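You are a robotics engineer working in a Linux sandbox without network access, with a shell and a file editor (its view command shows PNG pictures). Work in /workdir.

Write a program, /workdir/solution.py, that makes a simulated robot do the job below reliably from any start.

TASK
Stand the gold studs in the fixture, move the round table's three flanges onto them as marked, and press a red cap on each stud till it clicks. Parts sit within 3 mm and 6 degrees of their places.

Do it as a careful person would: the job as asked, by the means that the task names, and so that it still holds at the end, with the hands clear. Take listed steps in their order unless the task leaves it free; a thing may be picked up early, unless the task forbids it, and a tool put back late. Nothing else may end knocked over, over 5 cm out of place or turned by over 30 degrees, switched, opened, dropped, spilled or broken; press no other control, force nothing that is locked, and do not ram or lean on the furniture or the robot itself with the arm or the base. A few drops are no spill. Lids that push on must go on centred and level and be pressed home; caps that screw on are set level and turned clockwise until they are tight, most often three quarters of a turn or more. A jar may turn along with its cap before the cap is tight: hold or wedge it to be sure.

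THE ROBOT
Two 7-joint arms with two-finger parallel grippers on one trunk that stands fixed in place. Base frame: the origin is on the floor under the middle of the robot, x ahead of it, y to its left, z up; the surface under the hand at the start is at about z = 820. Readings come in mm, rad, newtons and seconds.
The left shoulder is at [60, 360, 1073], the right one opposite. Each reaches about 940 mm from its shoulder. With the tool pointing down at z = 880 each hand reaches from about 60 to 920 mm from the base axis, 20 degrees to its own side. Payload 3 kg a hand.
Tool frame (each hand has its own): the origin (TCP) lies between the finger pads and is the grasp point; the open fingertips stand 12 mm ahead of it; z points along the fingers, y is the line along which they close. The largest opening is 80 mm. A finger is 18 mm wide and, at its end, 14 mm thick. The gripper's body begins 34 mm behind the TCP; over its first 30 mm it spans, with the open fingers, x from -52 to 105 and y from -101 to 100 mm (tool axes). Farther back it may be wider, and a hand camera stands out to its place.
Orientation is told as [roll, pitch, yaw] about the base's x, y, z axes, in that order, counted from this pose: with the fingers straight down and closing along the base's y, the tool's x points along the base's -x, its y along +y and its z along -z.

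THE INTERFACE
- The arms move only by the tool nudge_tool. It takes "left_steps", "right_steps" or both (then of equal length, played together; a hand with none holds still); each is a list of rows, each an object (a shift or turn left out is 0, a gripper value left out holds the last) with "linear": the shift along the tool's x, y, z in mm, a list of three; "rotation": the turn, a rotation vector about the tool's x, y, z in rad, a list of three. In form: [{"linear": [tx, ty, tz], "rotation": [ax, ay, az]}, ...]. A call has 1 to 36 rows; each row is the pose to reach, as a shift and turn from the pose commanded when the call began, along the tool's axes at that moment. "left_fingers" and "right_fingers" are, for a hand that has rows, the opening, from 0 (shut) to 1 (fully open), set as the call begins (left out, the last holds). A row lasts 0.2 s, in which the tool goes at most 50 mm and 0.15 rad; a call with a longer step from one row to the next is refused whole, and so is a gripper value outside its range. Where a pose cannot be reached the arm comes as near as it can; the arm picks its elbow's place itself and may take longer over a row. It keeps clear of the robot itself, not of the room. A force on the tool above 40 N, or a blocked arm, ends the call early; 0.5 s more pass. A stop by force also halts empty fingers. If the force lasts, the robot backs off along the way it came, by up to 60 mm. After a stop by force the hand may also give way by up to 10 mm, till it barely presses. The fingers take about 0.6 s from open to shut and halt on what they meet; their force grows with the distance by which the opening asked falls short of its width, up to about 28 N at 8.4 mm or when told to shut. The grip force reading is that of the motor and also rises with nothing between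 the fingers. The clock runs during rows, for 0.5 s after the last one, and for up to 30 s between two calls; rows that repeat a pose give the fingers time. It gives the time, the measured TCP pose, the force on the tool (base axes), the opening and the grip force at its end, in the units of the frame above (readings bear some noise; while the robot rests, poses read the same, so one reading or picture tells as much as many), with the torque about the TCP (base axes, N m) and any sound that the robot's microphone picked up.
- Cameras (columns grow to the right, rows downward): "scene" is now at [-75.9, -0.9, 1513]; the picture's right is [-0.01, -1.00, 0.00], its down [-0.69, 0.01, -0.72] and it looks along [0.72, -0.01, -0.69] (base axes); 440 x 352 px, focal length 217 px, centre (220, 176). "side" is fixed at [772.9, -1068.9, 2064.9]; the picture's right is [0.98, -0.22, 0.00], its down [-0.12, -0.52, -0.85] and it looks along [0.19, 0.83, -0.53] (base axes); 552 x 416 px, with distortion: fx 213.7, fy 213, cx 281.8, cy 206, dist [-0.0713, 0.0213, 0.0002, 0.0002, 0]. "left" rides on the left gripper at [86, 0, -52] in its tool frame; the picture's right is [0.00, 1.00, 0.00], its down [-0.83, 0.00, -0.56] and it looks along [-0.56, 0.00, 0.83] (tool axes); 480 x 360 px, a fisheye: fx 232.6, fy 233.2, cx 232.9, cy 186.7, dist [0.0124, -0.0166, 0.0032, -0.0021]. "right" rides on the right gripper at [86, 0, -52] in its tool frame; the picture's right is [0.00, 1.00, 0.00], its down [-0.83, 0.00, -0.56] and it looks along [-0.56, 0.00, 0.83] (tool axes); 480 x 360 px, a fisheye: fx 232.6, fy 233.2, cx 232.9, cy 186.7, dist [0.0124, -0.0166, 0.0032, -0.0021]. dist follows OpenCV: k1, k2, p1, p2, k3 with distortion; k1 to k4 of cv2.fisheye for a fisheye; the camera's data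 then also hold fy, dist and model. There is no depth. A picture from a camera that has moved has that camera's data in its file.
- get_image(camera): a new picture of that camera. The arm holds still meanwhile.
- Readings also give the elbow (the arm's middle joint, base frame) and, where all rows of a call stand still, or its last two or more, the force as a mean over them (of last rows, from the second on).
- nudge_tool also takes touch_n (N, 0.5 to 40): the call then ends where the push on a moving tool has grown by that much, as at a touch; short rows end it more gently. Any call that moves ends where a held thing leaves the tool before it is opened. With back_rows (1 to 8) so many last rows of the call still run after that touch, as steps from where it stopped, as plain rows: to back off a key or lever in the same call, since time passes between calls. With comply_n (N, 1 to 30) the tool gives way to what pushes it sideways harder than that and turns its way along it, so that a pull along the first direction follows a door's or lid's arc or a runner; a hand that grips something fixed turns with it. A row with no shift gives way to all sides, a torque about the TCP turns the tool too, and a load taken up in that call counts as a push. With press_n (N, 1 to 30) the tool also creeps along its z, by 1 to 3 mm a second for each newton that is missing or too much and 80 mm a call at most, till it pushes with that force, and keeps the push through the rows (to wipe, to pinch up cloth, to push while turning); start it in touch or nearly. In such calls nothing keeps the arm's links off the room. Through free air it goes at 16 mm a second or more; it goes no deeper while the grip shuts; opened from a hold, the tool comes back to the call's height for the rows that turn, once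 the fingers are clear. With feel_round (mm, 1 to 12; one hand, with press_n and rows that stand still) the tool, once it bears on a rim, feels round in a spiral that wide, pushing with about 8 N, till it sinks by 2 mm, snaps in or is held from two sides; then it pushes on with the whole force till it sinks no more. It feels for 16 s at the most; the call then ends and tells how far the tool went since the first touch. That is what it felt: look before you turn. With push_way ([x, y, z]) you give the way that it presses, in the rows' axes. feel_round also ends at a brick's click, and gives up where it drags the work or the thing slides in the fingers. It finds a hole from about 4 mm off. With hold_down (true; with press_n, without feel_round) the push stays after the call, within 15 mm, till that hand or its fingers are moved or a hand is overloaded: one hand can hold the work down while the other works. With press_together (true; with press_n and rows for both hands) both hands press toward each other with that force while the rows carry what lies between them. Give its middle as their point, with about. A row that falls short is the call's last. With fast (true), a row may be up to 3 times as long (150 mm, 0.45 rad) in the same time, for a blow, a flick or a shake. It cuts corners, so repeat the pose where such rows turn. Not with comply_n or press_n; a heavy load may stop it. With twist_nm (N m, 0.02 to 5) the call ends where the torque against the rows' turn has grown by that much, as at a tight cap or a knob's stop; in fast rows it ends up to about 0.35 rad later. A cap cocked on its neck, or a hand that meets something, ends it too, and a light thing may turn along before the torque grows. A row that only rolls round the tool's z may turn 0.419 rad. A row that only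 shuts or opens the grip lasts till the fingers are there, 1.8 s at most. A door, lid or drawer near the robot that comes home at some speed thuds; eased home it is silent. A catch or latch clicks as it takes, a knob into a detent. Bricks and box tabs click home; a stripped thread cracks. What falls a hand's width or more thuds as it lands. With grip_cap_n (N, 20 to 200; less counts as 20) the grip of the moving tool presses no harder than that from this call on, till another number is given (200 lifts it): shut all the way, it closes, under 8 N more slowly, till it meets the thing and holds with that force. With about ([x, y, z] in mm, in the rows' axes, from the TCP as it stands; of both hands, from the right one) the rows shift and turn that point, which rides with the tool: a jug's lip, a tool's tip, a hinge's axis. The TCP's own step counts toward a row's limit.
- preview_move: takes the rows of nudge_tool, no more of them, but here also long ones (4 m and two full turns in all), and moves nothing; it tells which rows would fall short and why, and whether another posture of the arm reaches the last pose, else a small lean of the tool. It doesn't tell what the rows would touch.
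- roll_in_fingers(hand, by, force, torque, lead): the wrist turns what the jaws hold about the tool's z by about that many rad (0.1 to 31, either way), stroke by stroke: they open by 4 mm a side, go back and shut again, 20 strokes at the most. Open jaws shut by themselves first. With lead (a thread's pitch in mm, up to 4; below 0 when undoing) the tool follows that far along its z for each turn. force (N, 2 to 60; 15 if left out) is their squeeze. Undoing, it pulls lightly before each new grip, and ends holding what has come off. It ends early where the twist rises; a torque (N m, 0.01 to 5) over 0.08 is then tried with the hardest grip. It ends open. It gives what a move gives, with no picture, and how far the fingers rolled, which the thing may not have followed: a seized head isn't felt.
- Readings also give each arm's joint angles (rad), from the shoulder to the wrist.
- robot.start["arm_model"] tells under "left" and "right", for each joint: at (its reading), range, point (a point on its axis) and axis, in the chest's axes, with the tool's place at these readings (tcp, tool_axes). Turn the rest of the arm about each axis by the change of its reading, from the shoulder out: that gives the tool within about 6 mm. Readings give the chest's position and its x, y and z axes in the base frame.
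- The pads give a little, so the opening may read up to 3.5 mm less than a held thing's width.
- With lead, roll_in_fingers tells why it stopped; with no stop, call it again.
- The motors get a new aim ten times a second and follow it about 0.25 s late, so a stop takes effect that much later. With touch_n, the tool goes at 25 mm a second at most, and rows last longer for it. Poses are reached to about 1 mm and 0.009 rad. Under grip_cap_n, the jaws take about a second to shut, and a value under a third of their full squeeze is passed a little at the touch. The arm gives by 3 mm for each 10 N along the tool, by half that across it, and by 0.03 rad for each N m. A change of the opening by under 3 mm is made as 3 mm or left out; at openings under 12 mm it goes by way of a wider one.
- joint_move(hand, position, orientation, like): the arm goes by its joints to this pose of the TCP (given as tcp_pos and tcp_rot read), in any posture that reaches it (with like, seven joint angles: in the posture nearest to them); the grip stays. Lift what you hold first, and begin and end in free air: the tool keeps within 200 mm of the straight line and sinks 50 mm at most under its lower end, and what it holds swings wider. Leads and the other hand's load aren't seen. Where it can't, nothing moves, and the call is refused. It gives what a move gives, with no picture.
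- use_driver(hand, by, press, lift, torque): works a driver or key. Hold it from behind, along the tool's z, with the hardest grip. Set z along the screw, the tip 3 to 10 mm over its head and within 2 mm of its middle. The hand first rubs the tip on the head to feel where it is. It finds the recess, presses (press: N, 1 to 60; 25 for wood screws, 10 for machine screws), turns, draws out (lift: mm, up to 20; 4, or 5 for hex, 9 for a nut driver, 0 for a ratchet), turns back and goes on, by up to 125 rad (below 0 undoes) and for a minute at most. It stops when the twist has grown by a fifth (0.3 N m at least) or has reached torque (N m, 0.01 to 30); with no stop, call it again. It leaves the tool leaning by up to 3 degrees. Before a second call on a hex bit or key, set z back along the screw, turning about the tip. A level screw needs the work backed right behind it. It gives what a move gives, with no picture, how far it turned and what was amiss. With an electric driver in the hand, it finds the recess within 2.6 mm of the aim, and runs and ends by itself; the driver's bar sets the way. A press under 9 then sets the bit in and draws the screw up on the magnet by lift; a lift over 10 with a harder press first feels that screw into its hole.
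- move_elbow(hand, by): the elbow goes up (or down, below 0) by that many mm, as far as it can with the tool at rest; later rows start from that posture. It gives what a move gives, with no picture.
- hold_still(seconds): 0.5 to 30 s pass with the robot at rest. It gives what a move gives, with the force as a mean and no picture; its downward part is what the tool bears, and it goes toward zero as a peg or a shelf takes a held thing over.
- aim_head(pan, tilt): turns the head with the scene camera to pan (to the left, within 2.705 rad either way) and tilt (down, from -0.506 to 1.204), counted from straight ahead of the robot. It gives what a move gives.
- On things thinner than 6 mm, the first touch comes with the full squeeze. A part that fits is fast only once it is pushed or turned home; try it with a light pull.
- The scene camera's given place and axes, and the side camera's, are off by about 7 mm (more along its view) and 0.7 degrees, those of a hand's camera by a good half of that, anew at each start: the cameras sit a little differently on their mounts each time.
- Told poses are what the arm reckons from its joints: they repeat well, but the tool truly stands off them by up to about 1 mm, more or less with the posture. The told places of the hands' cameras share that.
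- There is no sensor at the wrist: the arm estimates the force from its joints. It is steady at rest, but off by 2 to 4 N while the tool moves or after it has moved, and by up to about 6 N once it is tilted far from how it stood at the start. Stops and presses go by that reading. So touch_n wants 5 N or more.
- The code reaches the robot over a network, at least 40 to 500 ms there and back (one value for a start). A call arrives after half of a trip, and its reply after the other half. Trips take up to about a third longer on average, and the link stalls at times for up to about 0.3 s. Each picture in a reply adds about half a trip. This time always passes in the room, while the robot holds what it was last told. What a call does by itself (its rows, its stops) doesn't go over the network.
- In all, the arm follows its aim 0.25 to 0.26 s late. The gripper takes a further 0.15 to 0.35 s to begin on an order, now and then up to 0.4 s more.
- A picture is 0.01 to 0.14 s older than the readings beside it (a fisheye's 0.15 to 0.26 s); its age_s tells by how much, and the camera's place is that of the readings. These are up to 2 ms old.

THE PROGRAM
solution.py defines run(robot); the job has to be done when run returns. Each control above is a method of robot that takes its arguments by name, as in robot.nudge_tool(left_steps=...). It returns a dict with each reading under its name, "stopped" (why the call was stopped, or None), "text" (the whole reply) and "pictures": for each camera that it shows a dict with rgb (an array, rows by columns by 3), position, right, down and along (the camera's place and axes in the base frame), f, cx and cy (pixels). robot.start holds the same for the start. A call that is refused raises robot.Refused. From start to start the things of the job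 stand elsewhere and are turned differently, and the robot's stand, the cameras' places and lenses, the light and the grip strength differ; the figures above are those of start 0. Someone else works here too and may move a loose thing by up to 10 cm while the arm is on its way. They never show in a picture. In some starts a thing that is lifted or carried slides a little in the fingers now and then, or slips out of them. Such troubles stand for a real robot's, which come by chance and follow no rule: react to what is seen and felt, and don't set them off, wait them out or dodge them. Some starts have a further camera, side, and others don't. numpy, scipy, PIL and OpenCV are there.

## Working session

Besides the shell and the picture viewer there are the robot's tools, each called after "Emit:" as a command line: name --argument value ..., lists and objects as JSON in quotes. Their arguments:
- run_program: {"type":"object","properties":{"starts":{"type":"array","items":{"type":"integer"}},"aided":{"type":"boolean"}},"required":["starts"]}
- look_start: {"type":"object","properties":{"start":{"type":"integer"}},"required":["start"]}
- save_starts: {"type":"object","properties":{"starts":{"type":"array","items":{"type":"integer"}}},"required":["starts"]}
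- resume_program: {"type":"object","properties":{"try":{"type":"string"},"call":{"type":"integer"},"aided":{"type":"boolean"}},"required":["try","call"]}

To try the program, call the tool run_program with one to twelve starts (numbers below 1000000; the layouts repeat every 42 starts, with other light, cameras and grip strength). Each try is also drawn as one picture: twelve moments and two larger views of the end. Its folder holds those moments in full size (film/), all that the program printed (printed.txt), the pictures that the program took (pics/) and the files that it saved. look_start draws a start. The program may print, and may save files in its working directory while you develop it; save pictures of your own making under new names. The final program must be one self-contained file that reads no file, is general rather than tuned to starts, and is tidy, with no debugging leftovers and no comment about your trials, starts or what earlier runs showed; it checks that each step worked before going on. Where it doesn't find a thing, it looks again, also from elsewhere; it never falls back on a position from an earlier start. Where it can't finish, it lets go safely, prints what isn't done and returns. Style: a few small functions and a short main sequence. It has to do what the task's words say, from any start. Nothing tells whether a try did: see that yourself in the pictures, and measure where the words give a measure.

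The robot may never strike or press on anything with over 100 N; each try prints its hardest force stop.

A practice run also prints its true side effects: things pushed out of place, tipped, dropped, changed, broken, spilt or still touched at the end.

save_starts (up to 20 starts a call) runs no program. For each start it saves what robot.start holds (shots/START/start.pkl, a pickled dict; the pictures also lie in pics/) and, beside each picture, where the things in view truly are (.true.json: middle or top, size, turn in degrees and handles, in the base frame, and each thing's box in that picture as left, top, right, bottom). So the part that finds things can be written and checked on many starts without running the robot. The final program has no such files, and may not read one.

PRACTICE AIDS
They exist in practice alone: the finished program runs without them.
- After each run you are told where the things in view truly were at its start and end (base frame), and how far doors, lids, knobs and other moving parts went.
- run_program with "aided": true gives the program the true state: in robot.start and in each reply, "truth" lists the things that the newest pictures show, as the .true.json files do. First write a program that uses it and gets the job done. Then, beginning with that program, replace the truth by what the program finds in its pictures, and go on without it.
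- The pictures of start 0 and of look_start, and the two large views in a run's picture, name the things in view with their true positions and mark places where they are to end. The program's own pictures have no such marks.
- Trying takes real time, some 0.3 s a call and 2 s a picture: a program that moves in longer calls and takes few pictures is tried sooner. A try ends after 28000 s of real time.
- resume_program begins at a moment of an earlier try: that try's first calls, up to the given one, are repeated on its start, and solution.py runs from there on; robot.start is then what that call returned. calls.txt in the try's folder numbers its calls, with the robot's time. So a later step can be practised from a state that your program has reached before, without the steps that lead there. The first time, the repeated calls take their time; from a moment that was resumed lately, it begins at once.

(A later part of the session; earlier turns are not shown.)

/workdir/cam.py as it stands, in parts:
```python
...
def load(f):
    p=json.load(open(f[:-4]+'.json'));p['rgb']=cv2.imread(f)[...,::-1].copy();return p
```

Emit:
run_program --starts '[0]'

```text
start 0: the program ran to its end; ended at 62 s after 51 calls; force stops 0; side effects: none; picture: runs/009_start0/film.png
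truly, at the start (base frame, mm): gold stud middle [634.0, 267.0, 827.0], turned 91.0 degrees; gold stud middle [651.0, 218.0, 838.0], turned -99.0 degrees; gold stud middle [547.0, 35.0, 838.0], turned -56.0 degrees; gold stud middle [574.0, -15.0, 838.0], turned 151.0 degrees; gold stud middle [655.0, -261.0, 838.0], turned -24.0 degrees; gold stud middle [725.0, 21.0, 838.0], turned 55.0 degrees; brass flange middle [748.0, 196.0, 893.0], turned 13.0 degrees; copper flange middle [832.0, 358.0, 894.0], turned 16.0 degrees; blue flange middle [684.0, 345.0, 894.0], turned 73.0 degrees; red thread cap middle [672.0, -205.0, 827.0], turned 176.0 degrees; red thread cap middle [603.0, 107.0, 831.0], turned -93.0 degrees; red thread cap middle [713.0, -65.0, 827.0], turned 29.0 degrees; red thread cap middle [703.0, -210.0, 827.0], turned -155.0 degrees; red thread cap middle [726.0, 90.0, 827.0], turned 67.0 degrees; red thread cap middle [550.0, -325.0, 827.0], turned 144.0 degrees; round table index button middle [631.0, -9.0, 865.0], slid to -0.0 (shut 0.0, open 4.0)
truly, at the end (base frame, mm): gold stud middle [634.0, 267.0, 827.0], turned 91.0 degrees; gold stud middle [651.0, 218.0, 838.0], turned -99.0 degrees; gold stud middle [547.0, 35.0, 838.0], turned -56.0 degrees; gold stud middle [574.0, -15.0, 838.0], turned 151.0 degrees; gold stud middle [655.0, -261.0, 838.0], turned -24.0 degrees; brass flange middle [748.0, 196.0, 893.0], turned 13.0 degrees; copper flange middle [832.0, 358.0, 894.0], turned 16.0 degrees; blue flange middle [684.0, 345.0, 894.0], turned 73.0 degrees; red thread cap middle [672.0, -205.0, 827.0], turned 176.0 degrees; red thread cap middle [603.0, 107.0, 831.0], turned -93.0 degrees; red thread cap middle [713.0, -65.0, 827.0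], turned 29.0 degrees; red thread cap middle [703.0, -210.0, 827.0], turned -155.0 degrees; red thread cap middle [726.0, 90.0, 827.0], turned 67.0 degrees; red thread cap middle [550.0, -325.0, 827.0], turned 144.0 degrees; round table power switch middle [631.0, 52.0, 872.0], turned to 0.0 degrees (shut 0.0, open 90.0); round table index button middle [631.0, -9.0, 865.0], slid to -0.0 (shut 0.0, open 4.0)
truly, parts that move: round table index button slides from 0 (shut) to 4 (open) mm: -0 at the start, -0 to -0 on the way, -0 at the end; small round table turns from 0 (shut) to 360 (open) degrees: 0 at the start, 0 to 0 on the way, 0 at the end; round table power switch turns from 0 (shut) to 90 (open) degrees: 0 at the start, 0 to 0 on the way, 0 at the end
99   0.761 -52.07 ] [-0.3 -1.4 -1.9]
 again [0.1 0.3 0.2] [ 2.    -0.004 -4.   ] [-0.3 -1.6 -1.8]
 again [-0.3 -0.6  0.1] [2.    0.005 5.   ] [-0.3 -1.1 -1. ]
 again [1.  0.2 0.3] [-7.    0.01 -3.  ] [-2.6 -1.1 -0.7]
 again [-0.2  0.1 -0.8] [ 1.997 -2.003 -2.998] [-1.3 -0.5 -0.2]
A [-1.2 -0.1  1.2] [ 2.005 -1.995  5.002]
 still [-0.7 -0.3  1.3] [3.    0.007 5.   ] [ 86.496   1.088 -51.697] [-0.4  1.  -0.2]
 still [-0.7 -0.3  1.3] [3.    0.007 5.   ] [ 86.496   1.088 -51.697] [-0.6  0.9 -0.1]
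 again [ 0.5 -0.4 -1.1] [ 4.    -0.006 -3.   ] [-0.8 -0.6 -0.4]
 again [-0.5  0.3  0.6] [-6.    -0.015  5.   ] [-0.1 -0.9 -1.1]
 again [0.3 0.  0.3] [ 3.    -0.006 -4.   ] [-0.7 -0.3 -2. ]
 again [ 0.  -0.1 -0.1] [ 3.    -0.006 -4.   ] [-1.2 -0.3 -1.5]
1.7132551670074463 time_s: 29.4
left_tcp_pos: [600.4, 250.1, 1000.3]
left_tcp_rot: [0.002, 0.7, -2.618]
left_contact_force: [0.0, -0.7, -2.6]
left_torque: [0.32, -0.12, -0.16]
left_grip_width: 80.0
left_finger_force: 0.0
left_joint angles: [0.183, -0.012, 0.056, 2.393, -1.166, 0.503, -1.395]
left_elbow: [137.0, 341.0, 1390.1]
right_tcp_pos: [499.8, -399.7, 1100.0]
right_tcp_rot: [0.0, 0.0, 0.0]
right_contact_force: [0.5, -1.2, -0.4]
right_torque: [0.14, 0.1, -0.23]
right_grip_width: 80.0
right_finger_force: 0.1
right_joint angles: [0.056, -0.346, -0.134, 2.36, -0.051, 1.126, -0.049]
right_elbow: [31.2, -373.0, 1397.9]
chest position: [-0.0, -0.0, 1073.0]
chest axes: [[1.0, 0.0, 0.0], [0.0, 1.0, 0.0], [0.0, 0.0, 1.0]]
head pan, tilt: [-0.01, 0.764]
1.640228033065796 [ 0.159  0.091  0.042  2.149 -0.003  0.902  0.206] 32.3
0.8107137680053711 [ 0.841  0.113 -0.653  2.149  0.091  0.906  0.136] 34.1
[ 0.81   0.204 -0.621  2.187  0.169  0.798  0.08 ]
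0.5882148742675781 {'stopped': None, 'text': 'left hand would fall short: row 1 (row 1: the arm is stretched; short by 145.0 mm and 0.0 rad; no clear posture reaches the last pose from here)', 'left hand would fall short': 'row 1 (row 1: the arm is stretched; short by 145.0 mm and 0.0 rad; no clear posture reaches the last pose from here)', 'pictures': {}}
0.12514805793762207 {'stopped': None, 'text': 'every row is in reach', 'every row is in reach': '', 'pictures': {}}
80 80.0
40 40.0
10 10.0
0 0.0
[420.8  50.6 999.7] [[ 0.001 -1.    -0.005]
 [-1.    -0.001 -0.   ]
 [ 0.     0.005 -1.   ]] 30.0
[ 419.4   50.  1000.8] [[-1.     0.005  0.002]
 [ 0.005  1.    -0.   ]
 [-0.002 -0.    -1.   ]]
[420.   49.6 999.5] [[ 0.003  1.    -0.002]
 [ 1.    -0.003  0.002]
 [ 0.002 -0.002 -1.   ]]
```

```bash
cd /workdir; ls; cat base.py; cat cam.py; cat ba.py
```

```text
ba.py
base.py
cam.py
centres.json
mont.py
mount0.pkl
off.py
orth.py
pics
runs
shots
solution.py
st.py
start0
up.py
v
wire.py
import numpy as np, cv2, pickle, time, os
from scipy.spatial.transform import Rotation as Rot
DOWN=np.diag([-1.,1,-1])
def rot(axis,deg): return Rot.from_euler(axis,deg,degrees=True).as_matrix()
def ori(yaw=0,pitch=0,roll=0): return rot('z',yaw)@rot('y',pitch)@rot('x',roll)@DOWN
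class Arm:
    def __init__(s,robot,side): s.robot=robot; s.side=side; s.take(robot.start)
    def take(s,r):
        s.r=r; s.p=np.array(r[s.side+'_tcp_pos']); s.R=Rot.from_euler('xyz',r[s.side+'_tcp_rot']).as_matrix()@DOWN
        s.f=np.array(r[s.side+'_contact_force']); s.w=r[s.side+'_grip_width']; s.q=np.array(r[s.side+'_joint angles']); return r
    def move(s,p=None,R=None,grip=None,step=40,hold=0,**kw):
        p=s.p if p is None else np.array(p,float); R=s.R if R is None else R
        while True:
            d=s.R.T@(p-s.p); a=Rot.from_matrix(s.R.T@R).as_rotvec()
            n=max(1,int(np.ceil(max(np.linalg.norm(d)/step,np.linalg.norm(a)/0.12))))
            rows=[dict(linear=list(map(float,d*i/n)),rotation=list(map(float,a*i/n))) for i in range(1,n+1)]
            rows+=[rows[-1]]*hold
            if grip is not None: kw[s.side+'_fingers']=grip/80
            r=s.take(s.robot.nudge_tool(**{s.side+'_steps':rows[:36]},**kw))
            if n<=36 or r['stopped']: return r
    def jmove(s,p,R,like=None):
        kw={} if like is None else dict(like=list(map(float,like)))
        return s.take(s.robot.joint_move(hand=s.side,position=list(map(float,p)),orientation=list(map(float,Rot.from_matrix(R@DOWN).as_euler('xyz'))),**kw))
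    def look(s,name=None,cam=None):
        cam=cam or s.side
        r=s.robot.get_image(camera=cam); pic=dict(r['pictures'][cam]); pic['tcp']=s.p; pic['R']=s.R; pic['w']=s.w
        if name: pickle.dump(pic,open(name+'.pkl','wb')); cv2.imwrite(name+'.png',pic['rgb'][...,::-1])
        return pic
import numpy as np, cv2, json
def project(p,P):
    R=np.array([p['right'],p['down'],p['along']],float)
    c=(np.asarray(P,float)-np.asarray(p['position']))@R.T
    fx=p['f'];fy=p.get('fy',fx)
    if p.get('model')=='fisheye':
        r=np.hypot(c[...,0],c[...,1]);th=np.arctan2(r,c[...,2]);k=p['dist'];t2=th*th
        d=th*(1+t2*(k[0]+t2*(k[1]+t2*(k[2]+t2*k[3]))))/np.maximum(r,1e-9)
        return np.stack([p['cx']+fx*d*c[...,0],p['cy']+fy*d*c[...,1]],-1)
    x=c[...,0]/c[...,2];y=c[...,1]/c[...,2]
    if 'dist' in p:
        k=p['dist'];r2=x*x+y*y;g=1+k[0]*r2+k[1]*r2*r2
        x=x*g;y=y*g
    return np.stack([p['cx']+fx*x,p['cy']+fy*y],-1)
def ortho(p,z,x0,x1,y0,y1,res):
    xs=np.arange(x1,x0,-res);ys=np.arange(y1,y0,-res)
    X,Y=np.meshgrid(xs,ys,indexing='ij')
    uv=project(p,np.stack([X,Y,np.full_like(X,z)],-1)).astype(np.float32)
    return cv2.remap(p['rgb'],uv[...,0],uv[...,1],cv2.INTER_CUBIC)
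def load(f):
    p=json.load(open(f[:-4]+'.json'));p['rgb']=cv2.imread(f)[...,::-1].copy();return p
import numpy as np,cv2,pickle,glob,sys
from scipy.optimize import least_squares
from scipy.spatial.transform import Rotation as Rot
from cam import project
def rays_cam(p,uv):
    x=(uv[...,0]-p['cx'])/p['f'];y=(uv[...,1]-p['cy'])/p['fy'];d=np.hypot(x,y);th=d.copy();k=p['dist']
    for _ in range(8):
        t2=th*th;th=d/(1+t2*(k[0]+t2*(k[1]+t2*(k[2]+t2*k[3]))))
    s=np.sin(th)/np.maximum(d,1e-9)
    return np.stack([x*s,y*s,np.cos(th)],-1)
def axes(p): return np.array([p['right'],p['down'],p['along']],float)
def corrected(p,m):
    A=axes(p);q=dict(p);B=Rot.from_rotvec(m[3:]).as_matrix().T@A
    q['position']=np.array(p['position'])+m[:3]@A;q['right'],q['down'],q['along']=B;return q
def rays(p,uv): return rays_cam(p,np.asarray(uv,float))@axes(p)
def onz(p,uv,z):
    d=rays(p,uv);o=np.array(p['position']);return o+d*((z-o[2])/d[...,2])[...,None]
def calib(P,verbose=True):
    sift=cv2.SIFT_create(contrastThreshold=0.02)
    F=[]
    for p in P:
        g=cv2.cvtColor(p['rgb'],cv2.COLOR_RGB2GRAY)
        mask=np.zeros(g.shape,np.uint8);cv2.circle(mask,(int(p['cx']),int(p['cy'])),245,255,-1);mask[310:]=0;mask[245:,60:170]=0;mask[245:,305:425]=0
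        k,d=sift.detectAndCompute(g,mask);uv=np.array([a.pt for a in k])-0.25;F.append((rays_cam(p,uv),d))
    I,J,A,B=[],[],[],[]
    for i in range(len(P)):
        for j in range(i):
            if np.linalg.norm(P[i]['position']-P[j]['position'])<20: continue
            m=[a for a,b in cv2.BFMatcher().knnMatch(F[i][1],F[j][1],k=2) if a.distance<0.75*b.distance]
            for a in m: I.append(i);J.append(j);A.append(F[i][0][a.queryIdx]);B.append(F[j][0][a.trainIdx])
    I,J,A,B=map(np.array,(I,J,A,B))
    def res(m):
        Q=[corrected(p,m) for p in P];R=np.array([axes(q) for q in Q]);O=np.array([q['position'] for q in Q])
        a=np.einsum('ni,nij->nj',A,R[I]);b=np.einsum('ni,nij->nj',B,R[J]);t=O[I]-O[J]
        e=np.sum(np.cross(a,b)*t,1);return 233*e/np.sqrt(np.sum(np.cross(t,a)**2,1)+np.sum(np.cross(t,b)**2,1))
    m=np.zeros(6)
    for s in (3,1,.4): r=least_squares(res,m,loss='cauchy',f_scale=s,x_scale=[1,1,1,.005,.005,.005]);m=r.x
    e=res(m)
    if verbose: print(len(e),(abs(e)<1).sum(),np.std(e[abs(e)<1]).round(3),m[:3].round(2),np.degrees(m[3:]).round(3))
    return m
if __name__=='__main__':
    M={}
    for s in 'lr':
        P=[pickle.load(open(f,'rb')) for f in sorted(glob.glob(f'runs/006_start0/{s}??.pkl'))]
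        M[s]=calib(P);calib(P[::2]);calib(P[1::2])
        p=P[0];print(axes(p)@p['R'],(p['position']-p['tcp'])@p['R'])
    pickle.dump(M,open('mount0.pkl','wb'))
```

View /workdir/start0/pics/000_scene.png

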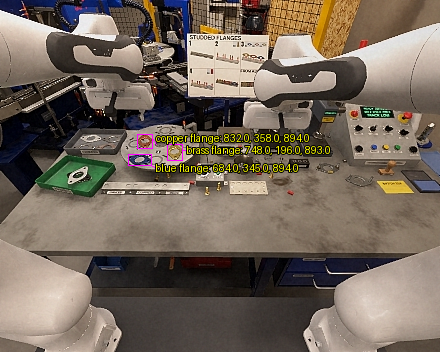

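View /workdir/start0/pics/000_left.png

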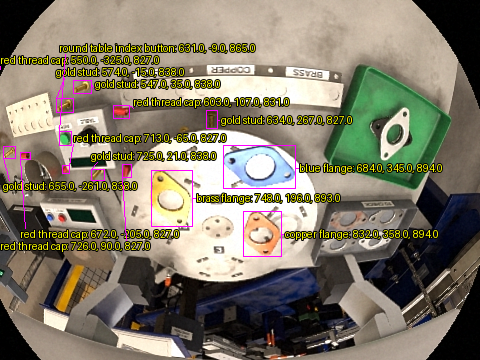

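```bash
cd /workdir; cat off.py st.py orth.py wire.py up.py mont.py; cat centres.json; python - <<'E'
import json
t=json.load(open('shots/0/pics/000_scene.true.json')) if False else None
import glob
print(glob.glob('shots/0/pics/*'))
for f in glob.glob('shots/0/pics/*.true.json'):
    print(f); print(open(f).read()[:3000]); break
E
ls runs/*; cat runs/009_start0/printed.txt | head -60
```

```text
import pickle,cv2,numpy as np,json,glob
from cam import *
def truth(s):
    T={}
    for f in glob.glob(f'shots/{s}/pics/*.true.json'):
        for t in json.load(open(f))['things']:
            T[(t['name'],tuple(t['centre']))]=t
    return list(T.values())
if __name__=='__main__':
    d=pickle.load(open(f'shots/0/start.pkl','rb'))
    def G(d):
        a=ortho(d['pictures']['left'],830,300,1000,-200,800,2).astype(np.float32).mean(2)
        b=ortho(d['pictures']['right'],830,300,1000,-700,300,2).astype(np.float32).mean(2)
        return [cv2.GaussianBlur(np.log(x+20),(0,0),1.5)-cv2.GaussianBlur(np.log(x+20),(0,0),8) for x in (a,b)]
    a0,b0=G(d)
    # templates: fixture and plate
    ta=a0[(1000-620)//2:(1000-520)//2,(800-500)//2:(800-90)//2]
    tb=b0[(1000-720)//2:(1000-530)//2,(300-100)//2:(300+240)//2]
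    O={}
    for s in range(42):
        d=pickle.load(open(f'shots/{s}/start.pkl','rb'));a,b=G(d)
        r=cv2.matchTemplate(a,ta,cv2.TM_CCOEFF_NORMED);_,m,_,l=cv2.minMaxLoc(r)
        r=cv2.matchTemplate(b,tb,cv2.TM_CCOEFF_NORMED);_,m2,_,l2=cv2.minMaxLoc(r)
        o1=(1000-2*l[1]-620,800-2*l[0]-500);o2=(1000-2*l2[1]-720,300-2*l2[0]-100)
        k=None
        for t in truth(s):
            c=t['centre']
            if t['name']=='small round table':k=(c[0],c[1])
            if t['name']=='round table index button':k=(c[0]+184,c[1]+284)
            if t['name']=='round table power switch':k=(c[0]+184,c[1]+223)
        o=o1 if m>m2 else o2
        e=(815+round(o[0]/50)*50,275+round(o[1]/50)*50)
        print(s,o1,round(m,2),o2,round(m2,2),e,k)
        O[s]=k or e
    json.dump(O,open('centres.json','w'))
import json,glob,pickle
for s in range(46):
    T={}
    for f in glob.glob(f'shots/{s}/pics/*.true.json'):
        for t in json.load(open(f))['things']:
            T[(t['name'],tuple(t['centre']))]=t
    d=pickle.load(open(f'shots/{s}/start.pkl','rb'))
    print('==',s,list(d['pictures']),d['left_tcp_pos'],d['right_tcp_pos'])
    for n in sorted(set(k[0] for k in T)):
        print('  ',n,' '.join('(%d,%d,%d|%s,%s)'%(*t['centre'],t.get('yaw') and int(t.get('yaw')),t.get('tilt')) for k,t in T.items() if k[0]==n))
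import sys,pickle,cv2,numpy as np
from cam import *; from ba import corrected
M=pickle.load(open('mount0.pkl','rb'))
def get(n,run='006_start0'): return corrected(pickle.load(open(f'runs/{run}/{n}.pkl','rb')),M[n[0]])
def grid(n,z,x0,x1,y0,y1,res,g=20):
    p=get(n);im=ortho(p,z,x0+815,x1+815,y0+275,y1+275,res).copy();o=im.copy()
    for x in range(int(np.ceil(x0/g))*g,x1,g):
        v=int((x1-x)/res);cv2.line(o,(0,v),(9999,v),(0,255,255),1);cv2.putText(im,str(x),(0,v-2),0,.35,(255,0,255))
    for y in range(int(np.ceil(y0/g))*g,y1,g):
        u=int((y1-y)/res);cv2.line(o,(u,0),(u,9999),(0,255,255),1);cv2.putText(im,str(y),(u+1,10),0,.35,(255,0,255))
    im=cv2.addWeighted(im,.8,o,.2,0);cv2.putText(im,f'{n} z={z}',(40,30),0,.5,(0,255,0));return im[...,::-1]
from orth import *
def circ(c,r,z,n=200): a=np.linspace(0,2*np.pi,n);return np.c_[c[0]+r*np.cos(a),c[1]+r*np.sin(a),np.full(n,z)]
def rect(x0,x1,y0,y1,z):
    c=np.array([[x0,y0],[x1,y0],[x1,y1],[x0,y1],[x0,y0]],float);p=np.vstack([np.linspace(c[i],c[i+1],40) for i in range(4)]);return np.c_[p,np.full(len(p),z)]
def draw(p,curves,crop=None,s=3,off=(815,275,0),gamma=1):
    x0,y0,x1,y1=crop or (0,0,480,360)
    rgb=(255*(p['rgb']/255.)**gamma).astype(np.uint8)
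    im=cv2.resize(rgb[y0:y1,x0:x1,::-1],None,fx=s,fy=s,interpolation=cv2.INTER_CUBIC)
    for c in curves:
        uv=(project(p,c+np.array(off))+.5-[x0,y0])*s-.5
        for u,v in uv:
            if abs(u)<1e4 and abs(v)<1e4: cv2.circle(im,(int(round(u)),int(round(v))),1,(0,255,0),-1)
    return im
import sys,cv2
f=sys.argv[1]; s=float(sys.argv[2]); im=cv2.imread(f)
if len(sys.argv)>4:
    x0,y0,x1,y1=map(int,sys.argv[4:8]); im=im[y0:y1,x0:x1]
cv2.imwrite(sys.argv[3],cv2.resize(im,None,fx=s,fy=s,interpolation=cv2.INTER_CUBIC))
import sys,cv2,numpy as np
# mont.py out cols scale files...
out=sys.argv[1];c=int(sys.argv[2]);s=float(sys.argv[3]);fs=sys.argv[4:]
ims=[]
for f in fs:
    im=cv2.imread(f);im=cv2.resize(im,None,fx=s,fy=s,interpolation=cv2.INTER_CUBIC if s>1 else cv2.INTER_AREA)
    cv2.putText(im,f.split('/')[-1][:-4],(3,14),0,.5,(0,255,0),1);ims.append(im)
h=max(i.shape[0] for i in ims);w=max(i.shape[1] for i in ims)
ims=[cv2.copyMakeBorder(i,0,h-i.shape[0],0,w-i.shape[1],0) for i in ims]
while len(ims)%c: ims.append(np.zeros_like(ims[0]))
cv2.imwrite(out,np.vstack([np.hstack(ims[i:i+c]) for i in range(0,len(ims),c)]))
{"0": [815.0, 275.0], "1": [765.0, 225.0], "2": [815.0, 375.0], "3": [715, 175], "4": [865.0, 325.0], "5": [865.0, 175.0], "6": [765, 175], "7": [865, 275], "8": [765.0, 125.0], "9": [865.0, 325.0], "10": [865, 275], "11": [865.0, 175.0], "12": [715, 275], "13": [865.0, 175.0], "14": [815.0, 75.0], "15": [865.0, 125.0], "16": [865.0, 225.0], "17": [765.0, 225.0], "18": [865.0, 225.0], "19": [765.0, 325.0], "20": [765, 275], "21": [815.0, 275.0], "22": [815.0, 275.0], "23": [915.0, 275.0], "24": [765.0, 225.0], "25": [765, 325], "26": [865, 325], "27": [815.0, 175.0], "28": [815.0, 275.0], "29": [715, 275], "30": [915.0, 125.0], "31": [865, 325],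 "32": [715, 275], "33": [865.0, 225.0], "34": [715.0, 175.0], "35": [765.0, 325.0], "36": [815.0, 125.0], "37": [915.0, 225.0], "38": [915.0, 325.0], "39": [815, 275], "40": [815, 275], "41": [815, 275]}['shots/0/pics/000_scene.png', 'shots/0/pics/000_left.json', 'shots/0/pics/000_left.png', 'shots/0/pics/000_side.true.json', 'shots/0/pics/000_scene.json', 'shots/0/pics/000_scene.true.json', 'shots/0/pics/000_right.true.json', 'shots/0/pics/000_right.png', 'shots/0/pics/000_left.true.json', 'shots/0/pics/000_side.json', 'shots/0/pics/000_right.json', 'shots/0/pics/000_side.png']
shots/0/pics/000_side.true.json
{"time_s": 0.0, "things": [{"name": "gold stud", "centre": [634.0, 267.0, 827.0], "size": [18.0, 18.0, 37.0], "yaw": 91.0, "tilt": 97, "foot_top_z": [812.0, 842.0]}, {"name": "gold stud", "centre": [651.0, 218.0, 838.0], "size": [18.0, 18.0, 37.0], "yaw": -99.0, "tilt": 0, "foot_top_z": [820.0, 857.0]}, {"name": "gold stud", "centre": [547.0, 35.0, 838.0], "size": [18.0, 18.0, 37.0], "yaw": -56.0, "tilt": 0, "foot_top_z": [820.0, 857.0]}, {"name": "gold stud", "centre": [574.0, -15.0, 838.0], "size": [18.0, 18.0, 37.0], "yaw": 151.0, "tilt": 0, "foot_top_z": [820.0, 857.0]}, {"name": "gold stud", "centre": [655.0, -261.0, 838.0], "size": [18.0, 18.0, 37.0], "yaw": -24.0, "tilt": 0, "foot_top_z": [820.0, 857.0]}, {"name": "gold stud", "centre": [725.0, 21.0, 838.0], "size": [18.0, 18.0, 37.0], "yaw": 55.0, "tilt": 0, "foot_top_z": [820.0, 857.0]}, {"name": "brass flange", "centre": [748.0, 196.0, 893.0], "size": [118.0, 71.0, 6.0], "yaw": 13.0, "tilt": 3, "foot_top_z": [887.0, 899.0], "box": [235, 245, 250, 251]}, {"name": "copper flange", "centre": [832.0, 358.0, 894.0], "size": [118.0, 71.0, 6.0], "yaw": 16.0, "tilt": 4, "foot_top_z": [886.0, 901.0], "box": [245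, 230, 257, 236]}, {"name": "blue flange", "centre": [684.0, 345.0, 894.0], "size": [118.0, 71.0, 6.0], "yaw": 73.0, "tilt": 3, "foot_top_z": [888.0, 900.0], "box": [229, 232, 238, 241]}, {"name": "red thread cap", "centre": [672.0, -205.0, 827.0], "size": [14.0, 14.0, 24.0], "yaw": 176.0, "tilt": 90, "foot_top_z": [818.0, 835.0]}, {"name": "red thread cap", "centre": [603.0, 107.0, 831.0], "size": [14.0, 14.0, 24.0], "yaw": -93.0, "tilt": 93, "foot_top_z": [823.0, 838.0]}, {"name": "red thread cap", "centre": [713.0, -65.0, 827.0], "size": [14.0, 14.0, 24.0], "yaw": 29.0, "tilt": 90, "foot_top_z": [818.0, 835.0]}, {"name": "red thread cap", "centre": [703.0, -210.0, 827.0], "size": [14.0, 14.0, 24.0], "yaw": -155.0, "tilt": 90, "foot_top_z": [818.0, 835.0]}, {"name": "red thread cap", "centre": [726.0, 90.0, 827.0], "size": [14.0, 14.0, 24.0], "yaw": 67.0, "tilt": 90, "foot_top_z": [818.0, 835.0]}, {"name": "red thread cap", "centre": [550.0, -325.0, 827.0], "size": [14.0, 14.0, 24.0], "yaw": 144.0, "tilt": 90, "foot_top_z": [819.0, 835.0]}, {"name": "round table index button", "centre": [631.0, -9.0, 865.0], "moves": "slides", "axis": [0.0, 0.0, -1.0], "now": -0.0, "shut_open": [0.0, 4.0]}]}
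runs/002_start1:
pics

runs/005_start0:
a1.pkl
a1.png
a2.pkl
a2.png
a3.pkl
a3.png
a4.pkl
a4.png
b1.pkl
b1.png
b2.pkl
b2.png
b3.pkl
b3.png
b4.pkl
b4.png
b5.pkl
b5.png
calls.txt
film
film.png
pics
printed.txt
solution.py

runs/006_start0:
calls.txt
film
film.png
l00.pkl
l00.png
l01.pkl
l01.png
l02.pkl
l02.png
l03.pkl
l03.png
l04.pkl
l04.png
l05.pkl
l05.png
l06.pkl
l06.png
l07.pkl
l07.png
l08.pkl
l08.png
l09.pkl
l09.png
l10.pkl
l10.png
l11.pkl
l11.png
l12.pkl
l12.png
l13.pkl
l13.png
l14.pkl
l14.png
l15.pkl
l15.png
l16.pkl
l16.png
l17.pkl
l17.png
l18.pkl
l18.png
pics
printed.txt
r00.pkl
r00.png
r01.pkl
r01.png
r02.pkl
r02.png
r03.pkl
r03.png
r04.pkl
r04.png
r05.pkl
r05.png
r06.pkl
r06.png
r07.pkl
r07.png
r08.pkl
r08.png
r09.pkl
r09.png
r10.pkl
r10.png
r11.pkl
r11.png
r12.pkl
r12.png
r13.pkl
r13.png
solution.py

runs/007_start0:
al.pkl
al.png
ar.pkl
ar.png
bl.pkl
bl.png
br.pkl
br.png
c0l.pkl
c0l.png
c0r.pkl
c0r.png
c1l.pkl
c1l.png
c1r.pkl
c1r.png
calls.txt
d0l.pkl
d0l.png
d0r.pkl
d0r.png
d1l.pkl
d1l.png
d1r.pkl
d1r.png
e0l.pkl
e0l.png
e0r.pkl
e0r.png
e1l.pkl
e1l.png
e1r.pkl
e1r.png
f0l.pkl
f0l.png
f0r.pkl
f0r.png
f1l.pkl
f1l.png
f1r.pkl
f1r.png
film
film.png
pics
printed.txt
solution.py

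runs/008_start0:
bl.pkl
bl.png
br.pkl
br.png
calls.txt
cl.pkl
cl.png
cr.pkl
cr.png
dl.pkl
dl.png
dr.pkl
dr.png
el.pkl
el.png
er.pkl
er.png
film
film.png
fl.pkl
fl.png
fr.pkl
fr.png
g.pkl
g.png
h.pkl
h.png
i.pkl
i.png
j.pkl
j.png
pics
printed.txt
solution.py

runs/009_start0:
calls.txt
film
film.png
fw0.pkl
fw0.png
fw10.pkl
fw10.png
fw40.pkl
fw40.png
fw80.pkl
fw80.png
pics
printed.txt
side1.pkl
side1.png
side2.pkl
side2.png
side3.pkl
side3.png
solution.py
A [ 0.  -0.3  0.1] [-0.002 -2.    -2.   ]
 still [-0.1 -0.2  0.1] [ 2.    -0.002 -2.   ] [ 86.302   1.03  -51.498] [ 0.2 -0.2 -0.7]
 still [-0.1 -0.2  0. ] [ 2.    -0.002 -2.   ] [ 86.302   1.031 -51.598] [ 0.2 -0.3 -0.8]
 again [-0.1 -0.2  0. ] [ 2.    -0.002 -2.   ] [ 0.1 -0.3 -0.8]
 again [0.2 0.5 0.1] [-5.    -0.007  3.   ] [ 0.   0.1 -1.9]
 again [0.2 0.3 0. ] [4.    0.006 3.   ] [-0.1  0.6 -1.6]
 again [ 0.1 -0.5  0. ] [-5.    -0.007  3.   ] [-0.2 -0.2 -0.9]
A [-1.1  0.7 -0.8] [ 5.    -0.005 -2.   ]
 still [-1.3  0.3 -0.7] [ 1.996 -2.004 -3.998] [ 85.799   0.761 -52.07 ] [-0.1 -1.5 -1.6]
 still [-1.3  0.3 -0.7] [ 1.996 -2.004 -3.998] [ 85.799   0.761 -52.07 ] [-0.3 -1.4 -1.9]
 again [0.1 0.3 0.2] [ 2.    -0.004 -4.   ] [-0.3 -1.6 -1.8]
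 again [-0.3 -0.6  0.1] [2.    0.005 5.   ] [-0.3 -1.1 -1. ]
 again [1.  0.2 0.3] [-7.    0.01 -3.  ] [-2.6 -1.1 -0.7]
 again [-0.2  0.1 -0.8] [ 1.997 -2.003 -2.998] [-1.3 -0.5 -0.2]
A [-1.2 -0.1  1.2] [ 2.005 -1.995  5.002]
 still [-0.7 -0.3  1.3] [3.    0.007 5.   ] [ 86.496   1.088 -51.697] [-0.4  1.  -0.2]
 still [-0.7 -0.3  1.3] [3.    0.007 5.   ] [ 86.496   1.088 -51.697] [-0.6  0.9 -0.1]
 again [ 0.5 -0.4 -1.1] [ 4.    -0.006 -3.   ] [-0.8 -0.6 -0.4]
 again [-0.5  0.3  0.6] [-6.    -0.015  5.   ] [-0.1 -0.9 -1.1]
 again [0.3 0.  0.3] [ 3.    -0.006 -4.   ] [-0.7 -0.3 -2. ]
 again [ 0.  -0.1 -0.1] [ 3.    -0.006 -4.   ] [-1.2 -0.3 -1.5]
1.7132551670074463 time_s: 29.4
left_tcp_pos: [600.4, 250.1, 1000.3]
left_tcp_rot: [0.002, 0.7, -2.618]
left_contact_force: [0.0, -0.7, -2.6]
left_torque: [0.32, -0.12, -0.16]
left_grip_width: 80.0
left_finger_force: 0.0
left_joint angles: [0.183, -0.012, 0.056, 2.393, -1.166, 0.503, -1.395]
left_elbow: [137.0, 341.0, 1390.1]
right_tcp_pos: [499.8, -399.7, 1100.0]
right_tcp_rot: [0.0, 0.0, 0.0]
right_contact_force: [0.5, -1.2, -0.4]
right_torque: [0.14, 0.1, -0.23]
right_grip_width: 80.0
right_finger_force: 0.1
right_joint angles: [0.056, -0.346, -0.134, 2.36, -0.051, 1.126, -0.049]
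right_elbow: [31.2, -373.0, 1397.9]
chest position: [-0.0, -0.0, 1073.0]
chest axes: [[1.0, 0.0, 0.0], [0.0, 1.0, 0.0], [0.0, 0.0, 1.0]]
head pan, tilt: [-0.01, 0.764]
1.640228033065796 [ 0.159  0.091  0.042  2.149 -0.003  0.902  0.206] 32.3
0.8107137680053711 [ 0.841  0.113 -0.653  2.149  0.091  0.906  0.136] 34.1
[ 0.81   0.204 -0.621  2.187  0.169  0.798  0.08 ]
0.5882148742675781 {'stopped': None, 'text': 'left hand would fall short: row 1 (row 1: the arm is stretched; short by 145.0 mm and 0.0 rad; no clear posture reaches the last pose from here)', 'left hand would fall short': 'row 1 (row 1: the arm is stretched; short by 145.0 mm and 0.0 rad; no clear posture reaches the last pose from here)', 'pictures': {}}
0.12514805793762207 {'stopped': None, 'text': 'every row is in reach', 'every row is in reach': '', 'pictures': {}}
80 80.0
40 40.0
10 10.0
0 0.0
[420.8  50.6 999.7] [[ 0.001 -1.    -0.005]
 [-1.    -0.001 -0.   ]
 [ 0.     0.005 -1.   ]] 30.0
[ 419.4   50.  1000.8] [[-1.     0.005  0.002]
 [ 0.005  1.    -0.   ]
 [-0.002 -0.    -1.   ]]
[420.   49.6 999.5] [[ 0.003  1.    -0.002]
 [ 1.    -0.003  0.002]
 [ 0.002 -0.002 -1.   ]]
```

```bash
cd /workdir; python - <<'E'
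import pickle,pprint,numpy as np
s=pickle.load(open('shots/0/start.pkl','rb'))
for k,v in s.items():
    if k=='pictures':
        for c,p in v.items(): print(c,{a:(b if a!='rgb' else b.shape) for a,b in p.items()})
    else: print(k,':',v)
E
```

```text
stopped : None
text : time_s: 0.0
left_tcp_pos: [596.9, 304.6, 1151.8]
left_tcp_rot: [0.002, 0.0, -0.002]
left_contact_force: [0.0, 0.0, 0.0]
left_torque: [0.0, 0.0, 0.0]
left_grip_width: 80.0
left_finger_force: 0.0
left_joint angles: [0.099, -0.07, 0.003, 1.941, -0.002, 1.269, 0.103]
left_elbow: [120.0, 353.9, 1394.1]
right_tcp_pos: [526.3, -186.6, 1129.5]
right_tcp_rot: [0.0, 0.0, 0.0]
right_contact_force: [0.0, 0.0, 0.0]
right_torque: [0.0, 0.0, 0.0]
right_grip_width: 80.0
right_finger_force: 0.1
right_joint angles: [0.232, -0.19, 0.117, 2.131, 0.023, 1.201, 0.339]
right_elbow: [78.0, -346.2, 1399.0]
chest position: [-0.0, -0.0, 1073.0]
chest axes: [[1.0, -0.0002, 0.0], [0.0002, 1.0, 0.0], [0.0, 0.0, 1.0]]
head pan, tilt: [-0.01, 0.764]
time_s : 0.0
left_tcp_pos : [596.9, 304.6, 1151.8]
left_tcp_rot : [0.002, 0.0, -0.002]
left_contact_force : [0.0, 0.0, 0.0]
left_torque : [0.0, 0.0, 0.0]
left_grip_width : 80.0
left_finger_force : 0.0
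left_joint angles : [0.099, -0.07, 0.003, 1.941, -0.002, 1.269, 0.103]
left_elbow : [120.0, 353.9, 1394.1]
right_tcp_pos : [526.3, -186.6, 1129.5]
right_tcp_rot : [0.0, 0.0, 0.0]
right_contact_force : [0.0, 0.0, 0.0]
right_torque : [0.0, 0.0, 0.0]
right_grip_width : 80.0
right_finger_force : 0.1
right_joint angles : [0.232, -0.19, 0.117, 2.131, 0.023, 1.201, 0.339]
right_elbow : [78.0, -346.2, 1399.0]
chest position : [-0.0, -0.0, 1073.0]
chest axes : [[1.0, -0.0002, 0.0], [0.0002, 1.0, 0.0], [0.0, 0.0, 1.0]]
head pan, tilt : [-0.01, 0.764]
scene {'position': array([-7.590e+01, -9.000e-01,  1.513e+03]), 'right': array([-0.0106, -0.9999,  0.    ]), 'down': array([-0.6927,  0.0073, -0.7212]), 'along': array([ 0.7212, -0.0076, -0.6927]), 'f': 216.7, 'cx': 220.0, 'cy': 176.0, 'age_s': 0.019, 'rgb': (352, 440, 3)}
right {'position': array([ 440.4, -186.9, 1181. ]), 'right': array([ 8.e-04,  1.e+00, -7.e-04]), 'down': array([ 8.262e-01, -3.000e-04,  5.634e-01]), 'along': array([ 0.5634, -0.0009, -0.8262]), 'f': 232.6, 'cx': 232.9, 'cy': 186.7, 'fy': 233.2, 'dist': array([ 0.0124, -0.0166,  0.0032, -0.0021]), 'model': 'fisheye', 'age_s': 0.244, 'rgb': (360, 480, 3)}
left {'position': array([ 510.5,  305.6, 1203.5]), 'right': array([0.0016, 1.    , 0.0018]), 'down': array([ 0.8257, -0.0024,  0.5641]), 'along': array([ 5.641e-01,  6.000e-04, -8.257e-01]), 'f': 232.6, 'cx': 232.9, 'cy': 186.7, 'fy': 233.2, 'dist': array([ 0.0124, -0.0166,  0.0032, -0.0021]), 'model': 'fisheye', 'age_s': 0.227, 'rgb': (360, 480, 3)}
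side {'position': array([  772.9, -1068.9,  2064.9]), 'right': array([ 0.9757, -0.219 ,  0.    ]), 'down': array([-0.1169, -0.5207, -0.8457]), 'along': array([ 0.1852,  0.8252, -0.5337]), 'f': 213.7, 'cx': 281.8, 'cy': 206.0, 'fy': 213.0, 'dist': array([-0.0713,  0.0213,  0.0002,  0.0002,  0.    ]), 'model': 'radial', 'age_s': 0.048, 'rgb': (416, 552, 3)}
arm_model : {'left': {'at': [0.09896, -0.06912, 0.00419, 1.9415, -0.00175, 1.26903, 0.10228], 'range': [[-2.86234, 2.86234], [-1.72788, 1.72788], [-2.86234, 2.86234], [0.10472, 3.03687], [-2.86234, 2.86234], [-0.57596, 3.12414], [-3.64774, 2.07694]], 'point': [[60.0, 360.0, 0.0], [60.0, 360.0, 0.0], [38.3, 362.2, 315.2], [120.1, 353.7, 320.9], [509.2, 313.4, 285.7], [509.2, 313.4, 285.7], [596.8, 304.5, 178.7]], 'axis': [[0.0, 0.0, -1.0], [0.0988, 0.9951, 0.0], [0.0688, -0.0068, -0.9976], [0.103, 0.9947, 0.0003], [-0.9498, 0.0983, 0.2969], [0.1035, 0.9946, 0.002], [-0.0006, -0.0019, 1.0]], 'slides': [False, False, False, False, False, False, False], 'tcp': [596.9, 304.7, 78.7], 'tool_axes': [[-1.0, 0.0014, -0.0006], [0.0014, 1.0, 0.0019], [0.0006, 0.0019, -1.0]]}, 'right': {'at': [0.23126, -0.18972, 0.11676, 2.13035, 0.02339, 1.20009, 0.33772], 'range': [[-2.86234, 2.86234], [-1.72788, 1.72788], [-2.86234, 2.86234], [0.10472, 3.03687], [-2.86234, 2.86234], [-0.57596, 3.12414], [-3.64774, 2.07694]], 'point': [[60.0, -360.0, 0.0], [60.0, -360.0, 0.0], [2.0, -373.7, 310.3], [78.1, -345.9, 325.8], [443.4, -215.6, 263.4], [443.4, -215.6, 263.4], [526.4, -186.5, 156.4]], 'axis': [[0.0, 0.0, 1.0], [-0.2293, 0.9734, 0.0], [-0.1835, -0.0432, 0.9821], [-0.3391, 0.9405, -0.022], [0.8794, 0.3086, -0.3626], [-0.3312, 0.9436, -0.0002], [-0.0001, -0.0003, -1.0]], 'slides': [False, False, False, False, False, False, False], 'tcp': [526.4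, -186.5, 56.4], 'tool_axes': [[-1.0, 0.0002, 0.0001], [0.0002, 1.0, -0.0003], [-0.0001, -0.0003, -1.0]]}}
```

```bash
cd /workdir; python mont.py v/m1.png 4 1 runs/006_start0/l0[0-9].png runs/006_start0/l1[0-1].png; python mont.py v/m2.png 4 1 runs/009_start0/fw80.png runs/009_start0/fw40.png runs/009_start0/fw10.png runs/009_start0/fw0.png runs/009_start0/side?.png
```

```text
(no output)
```

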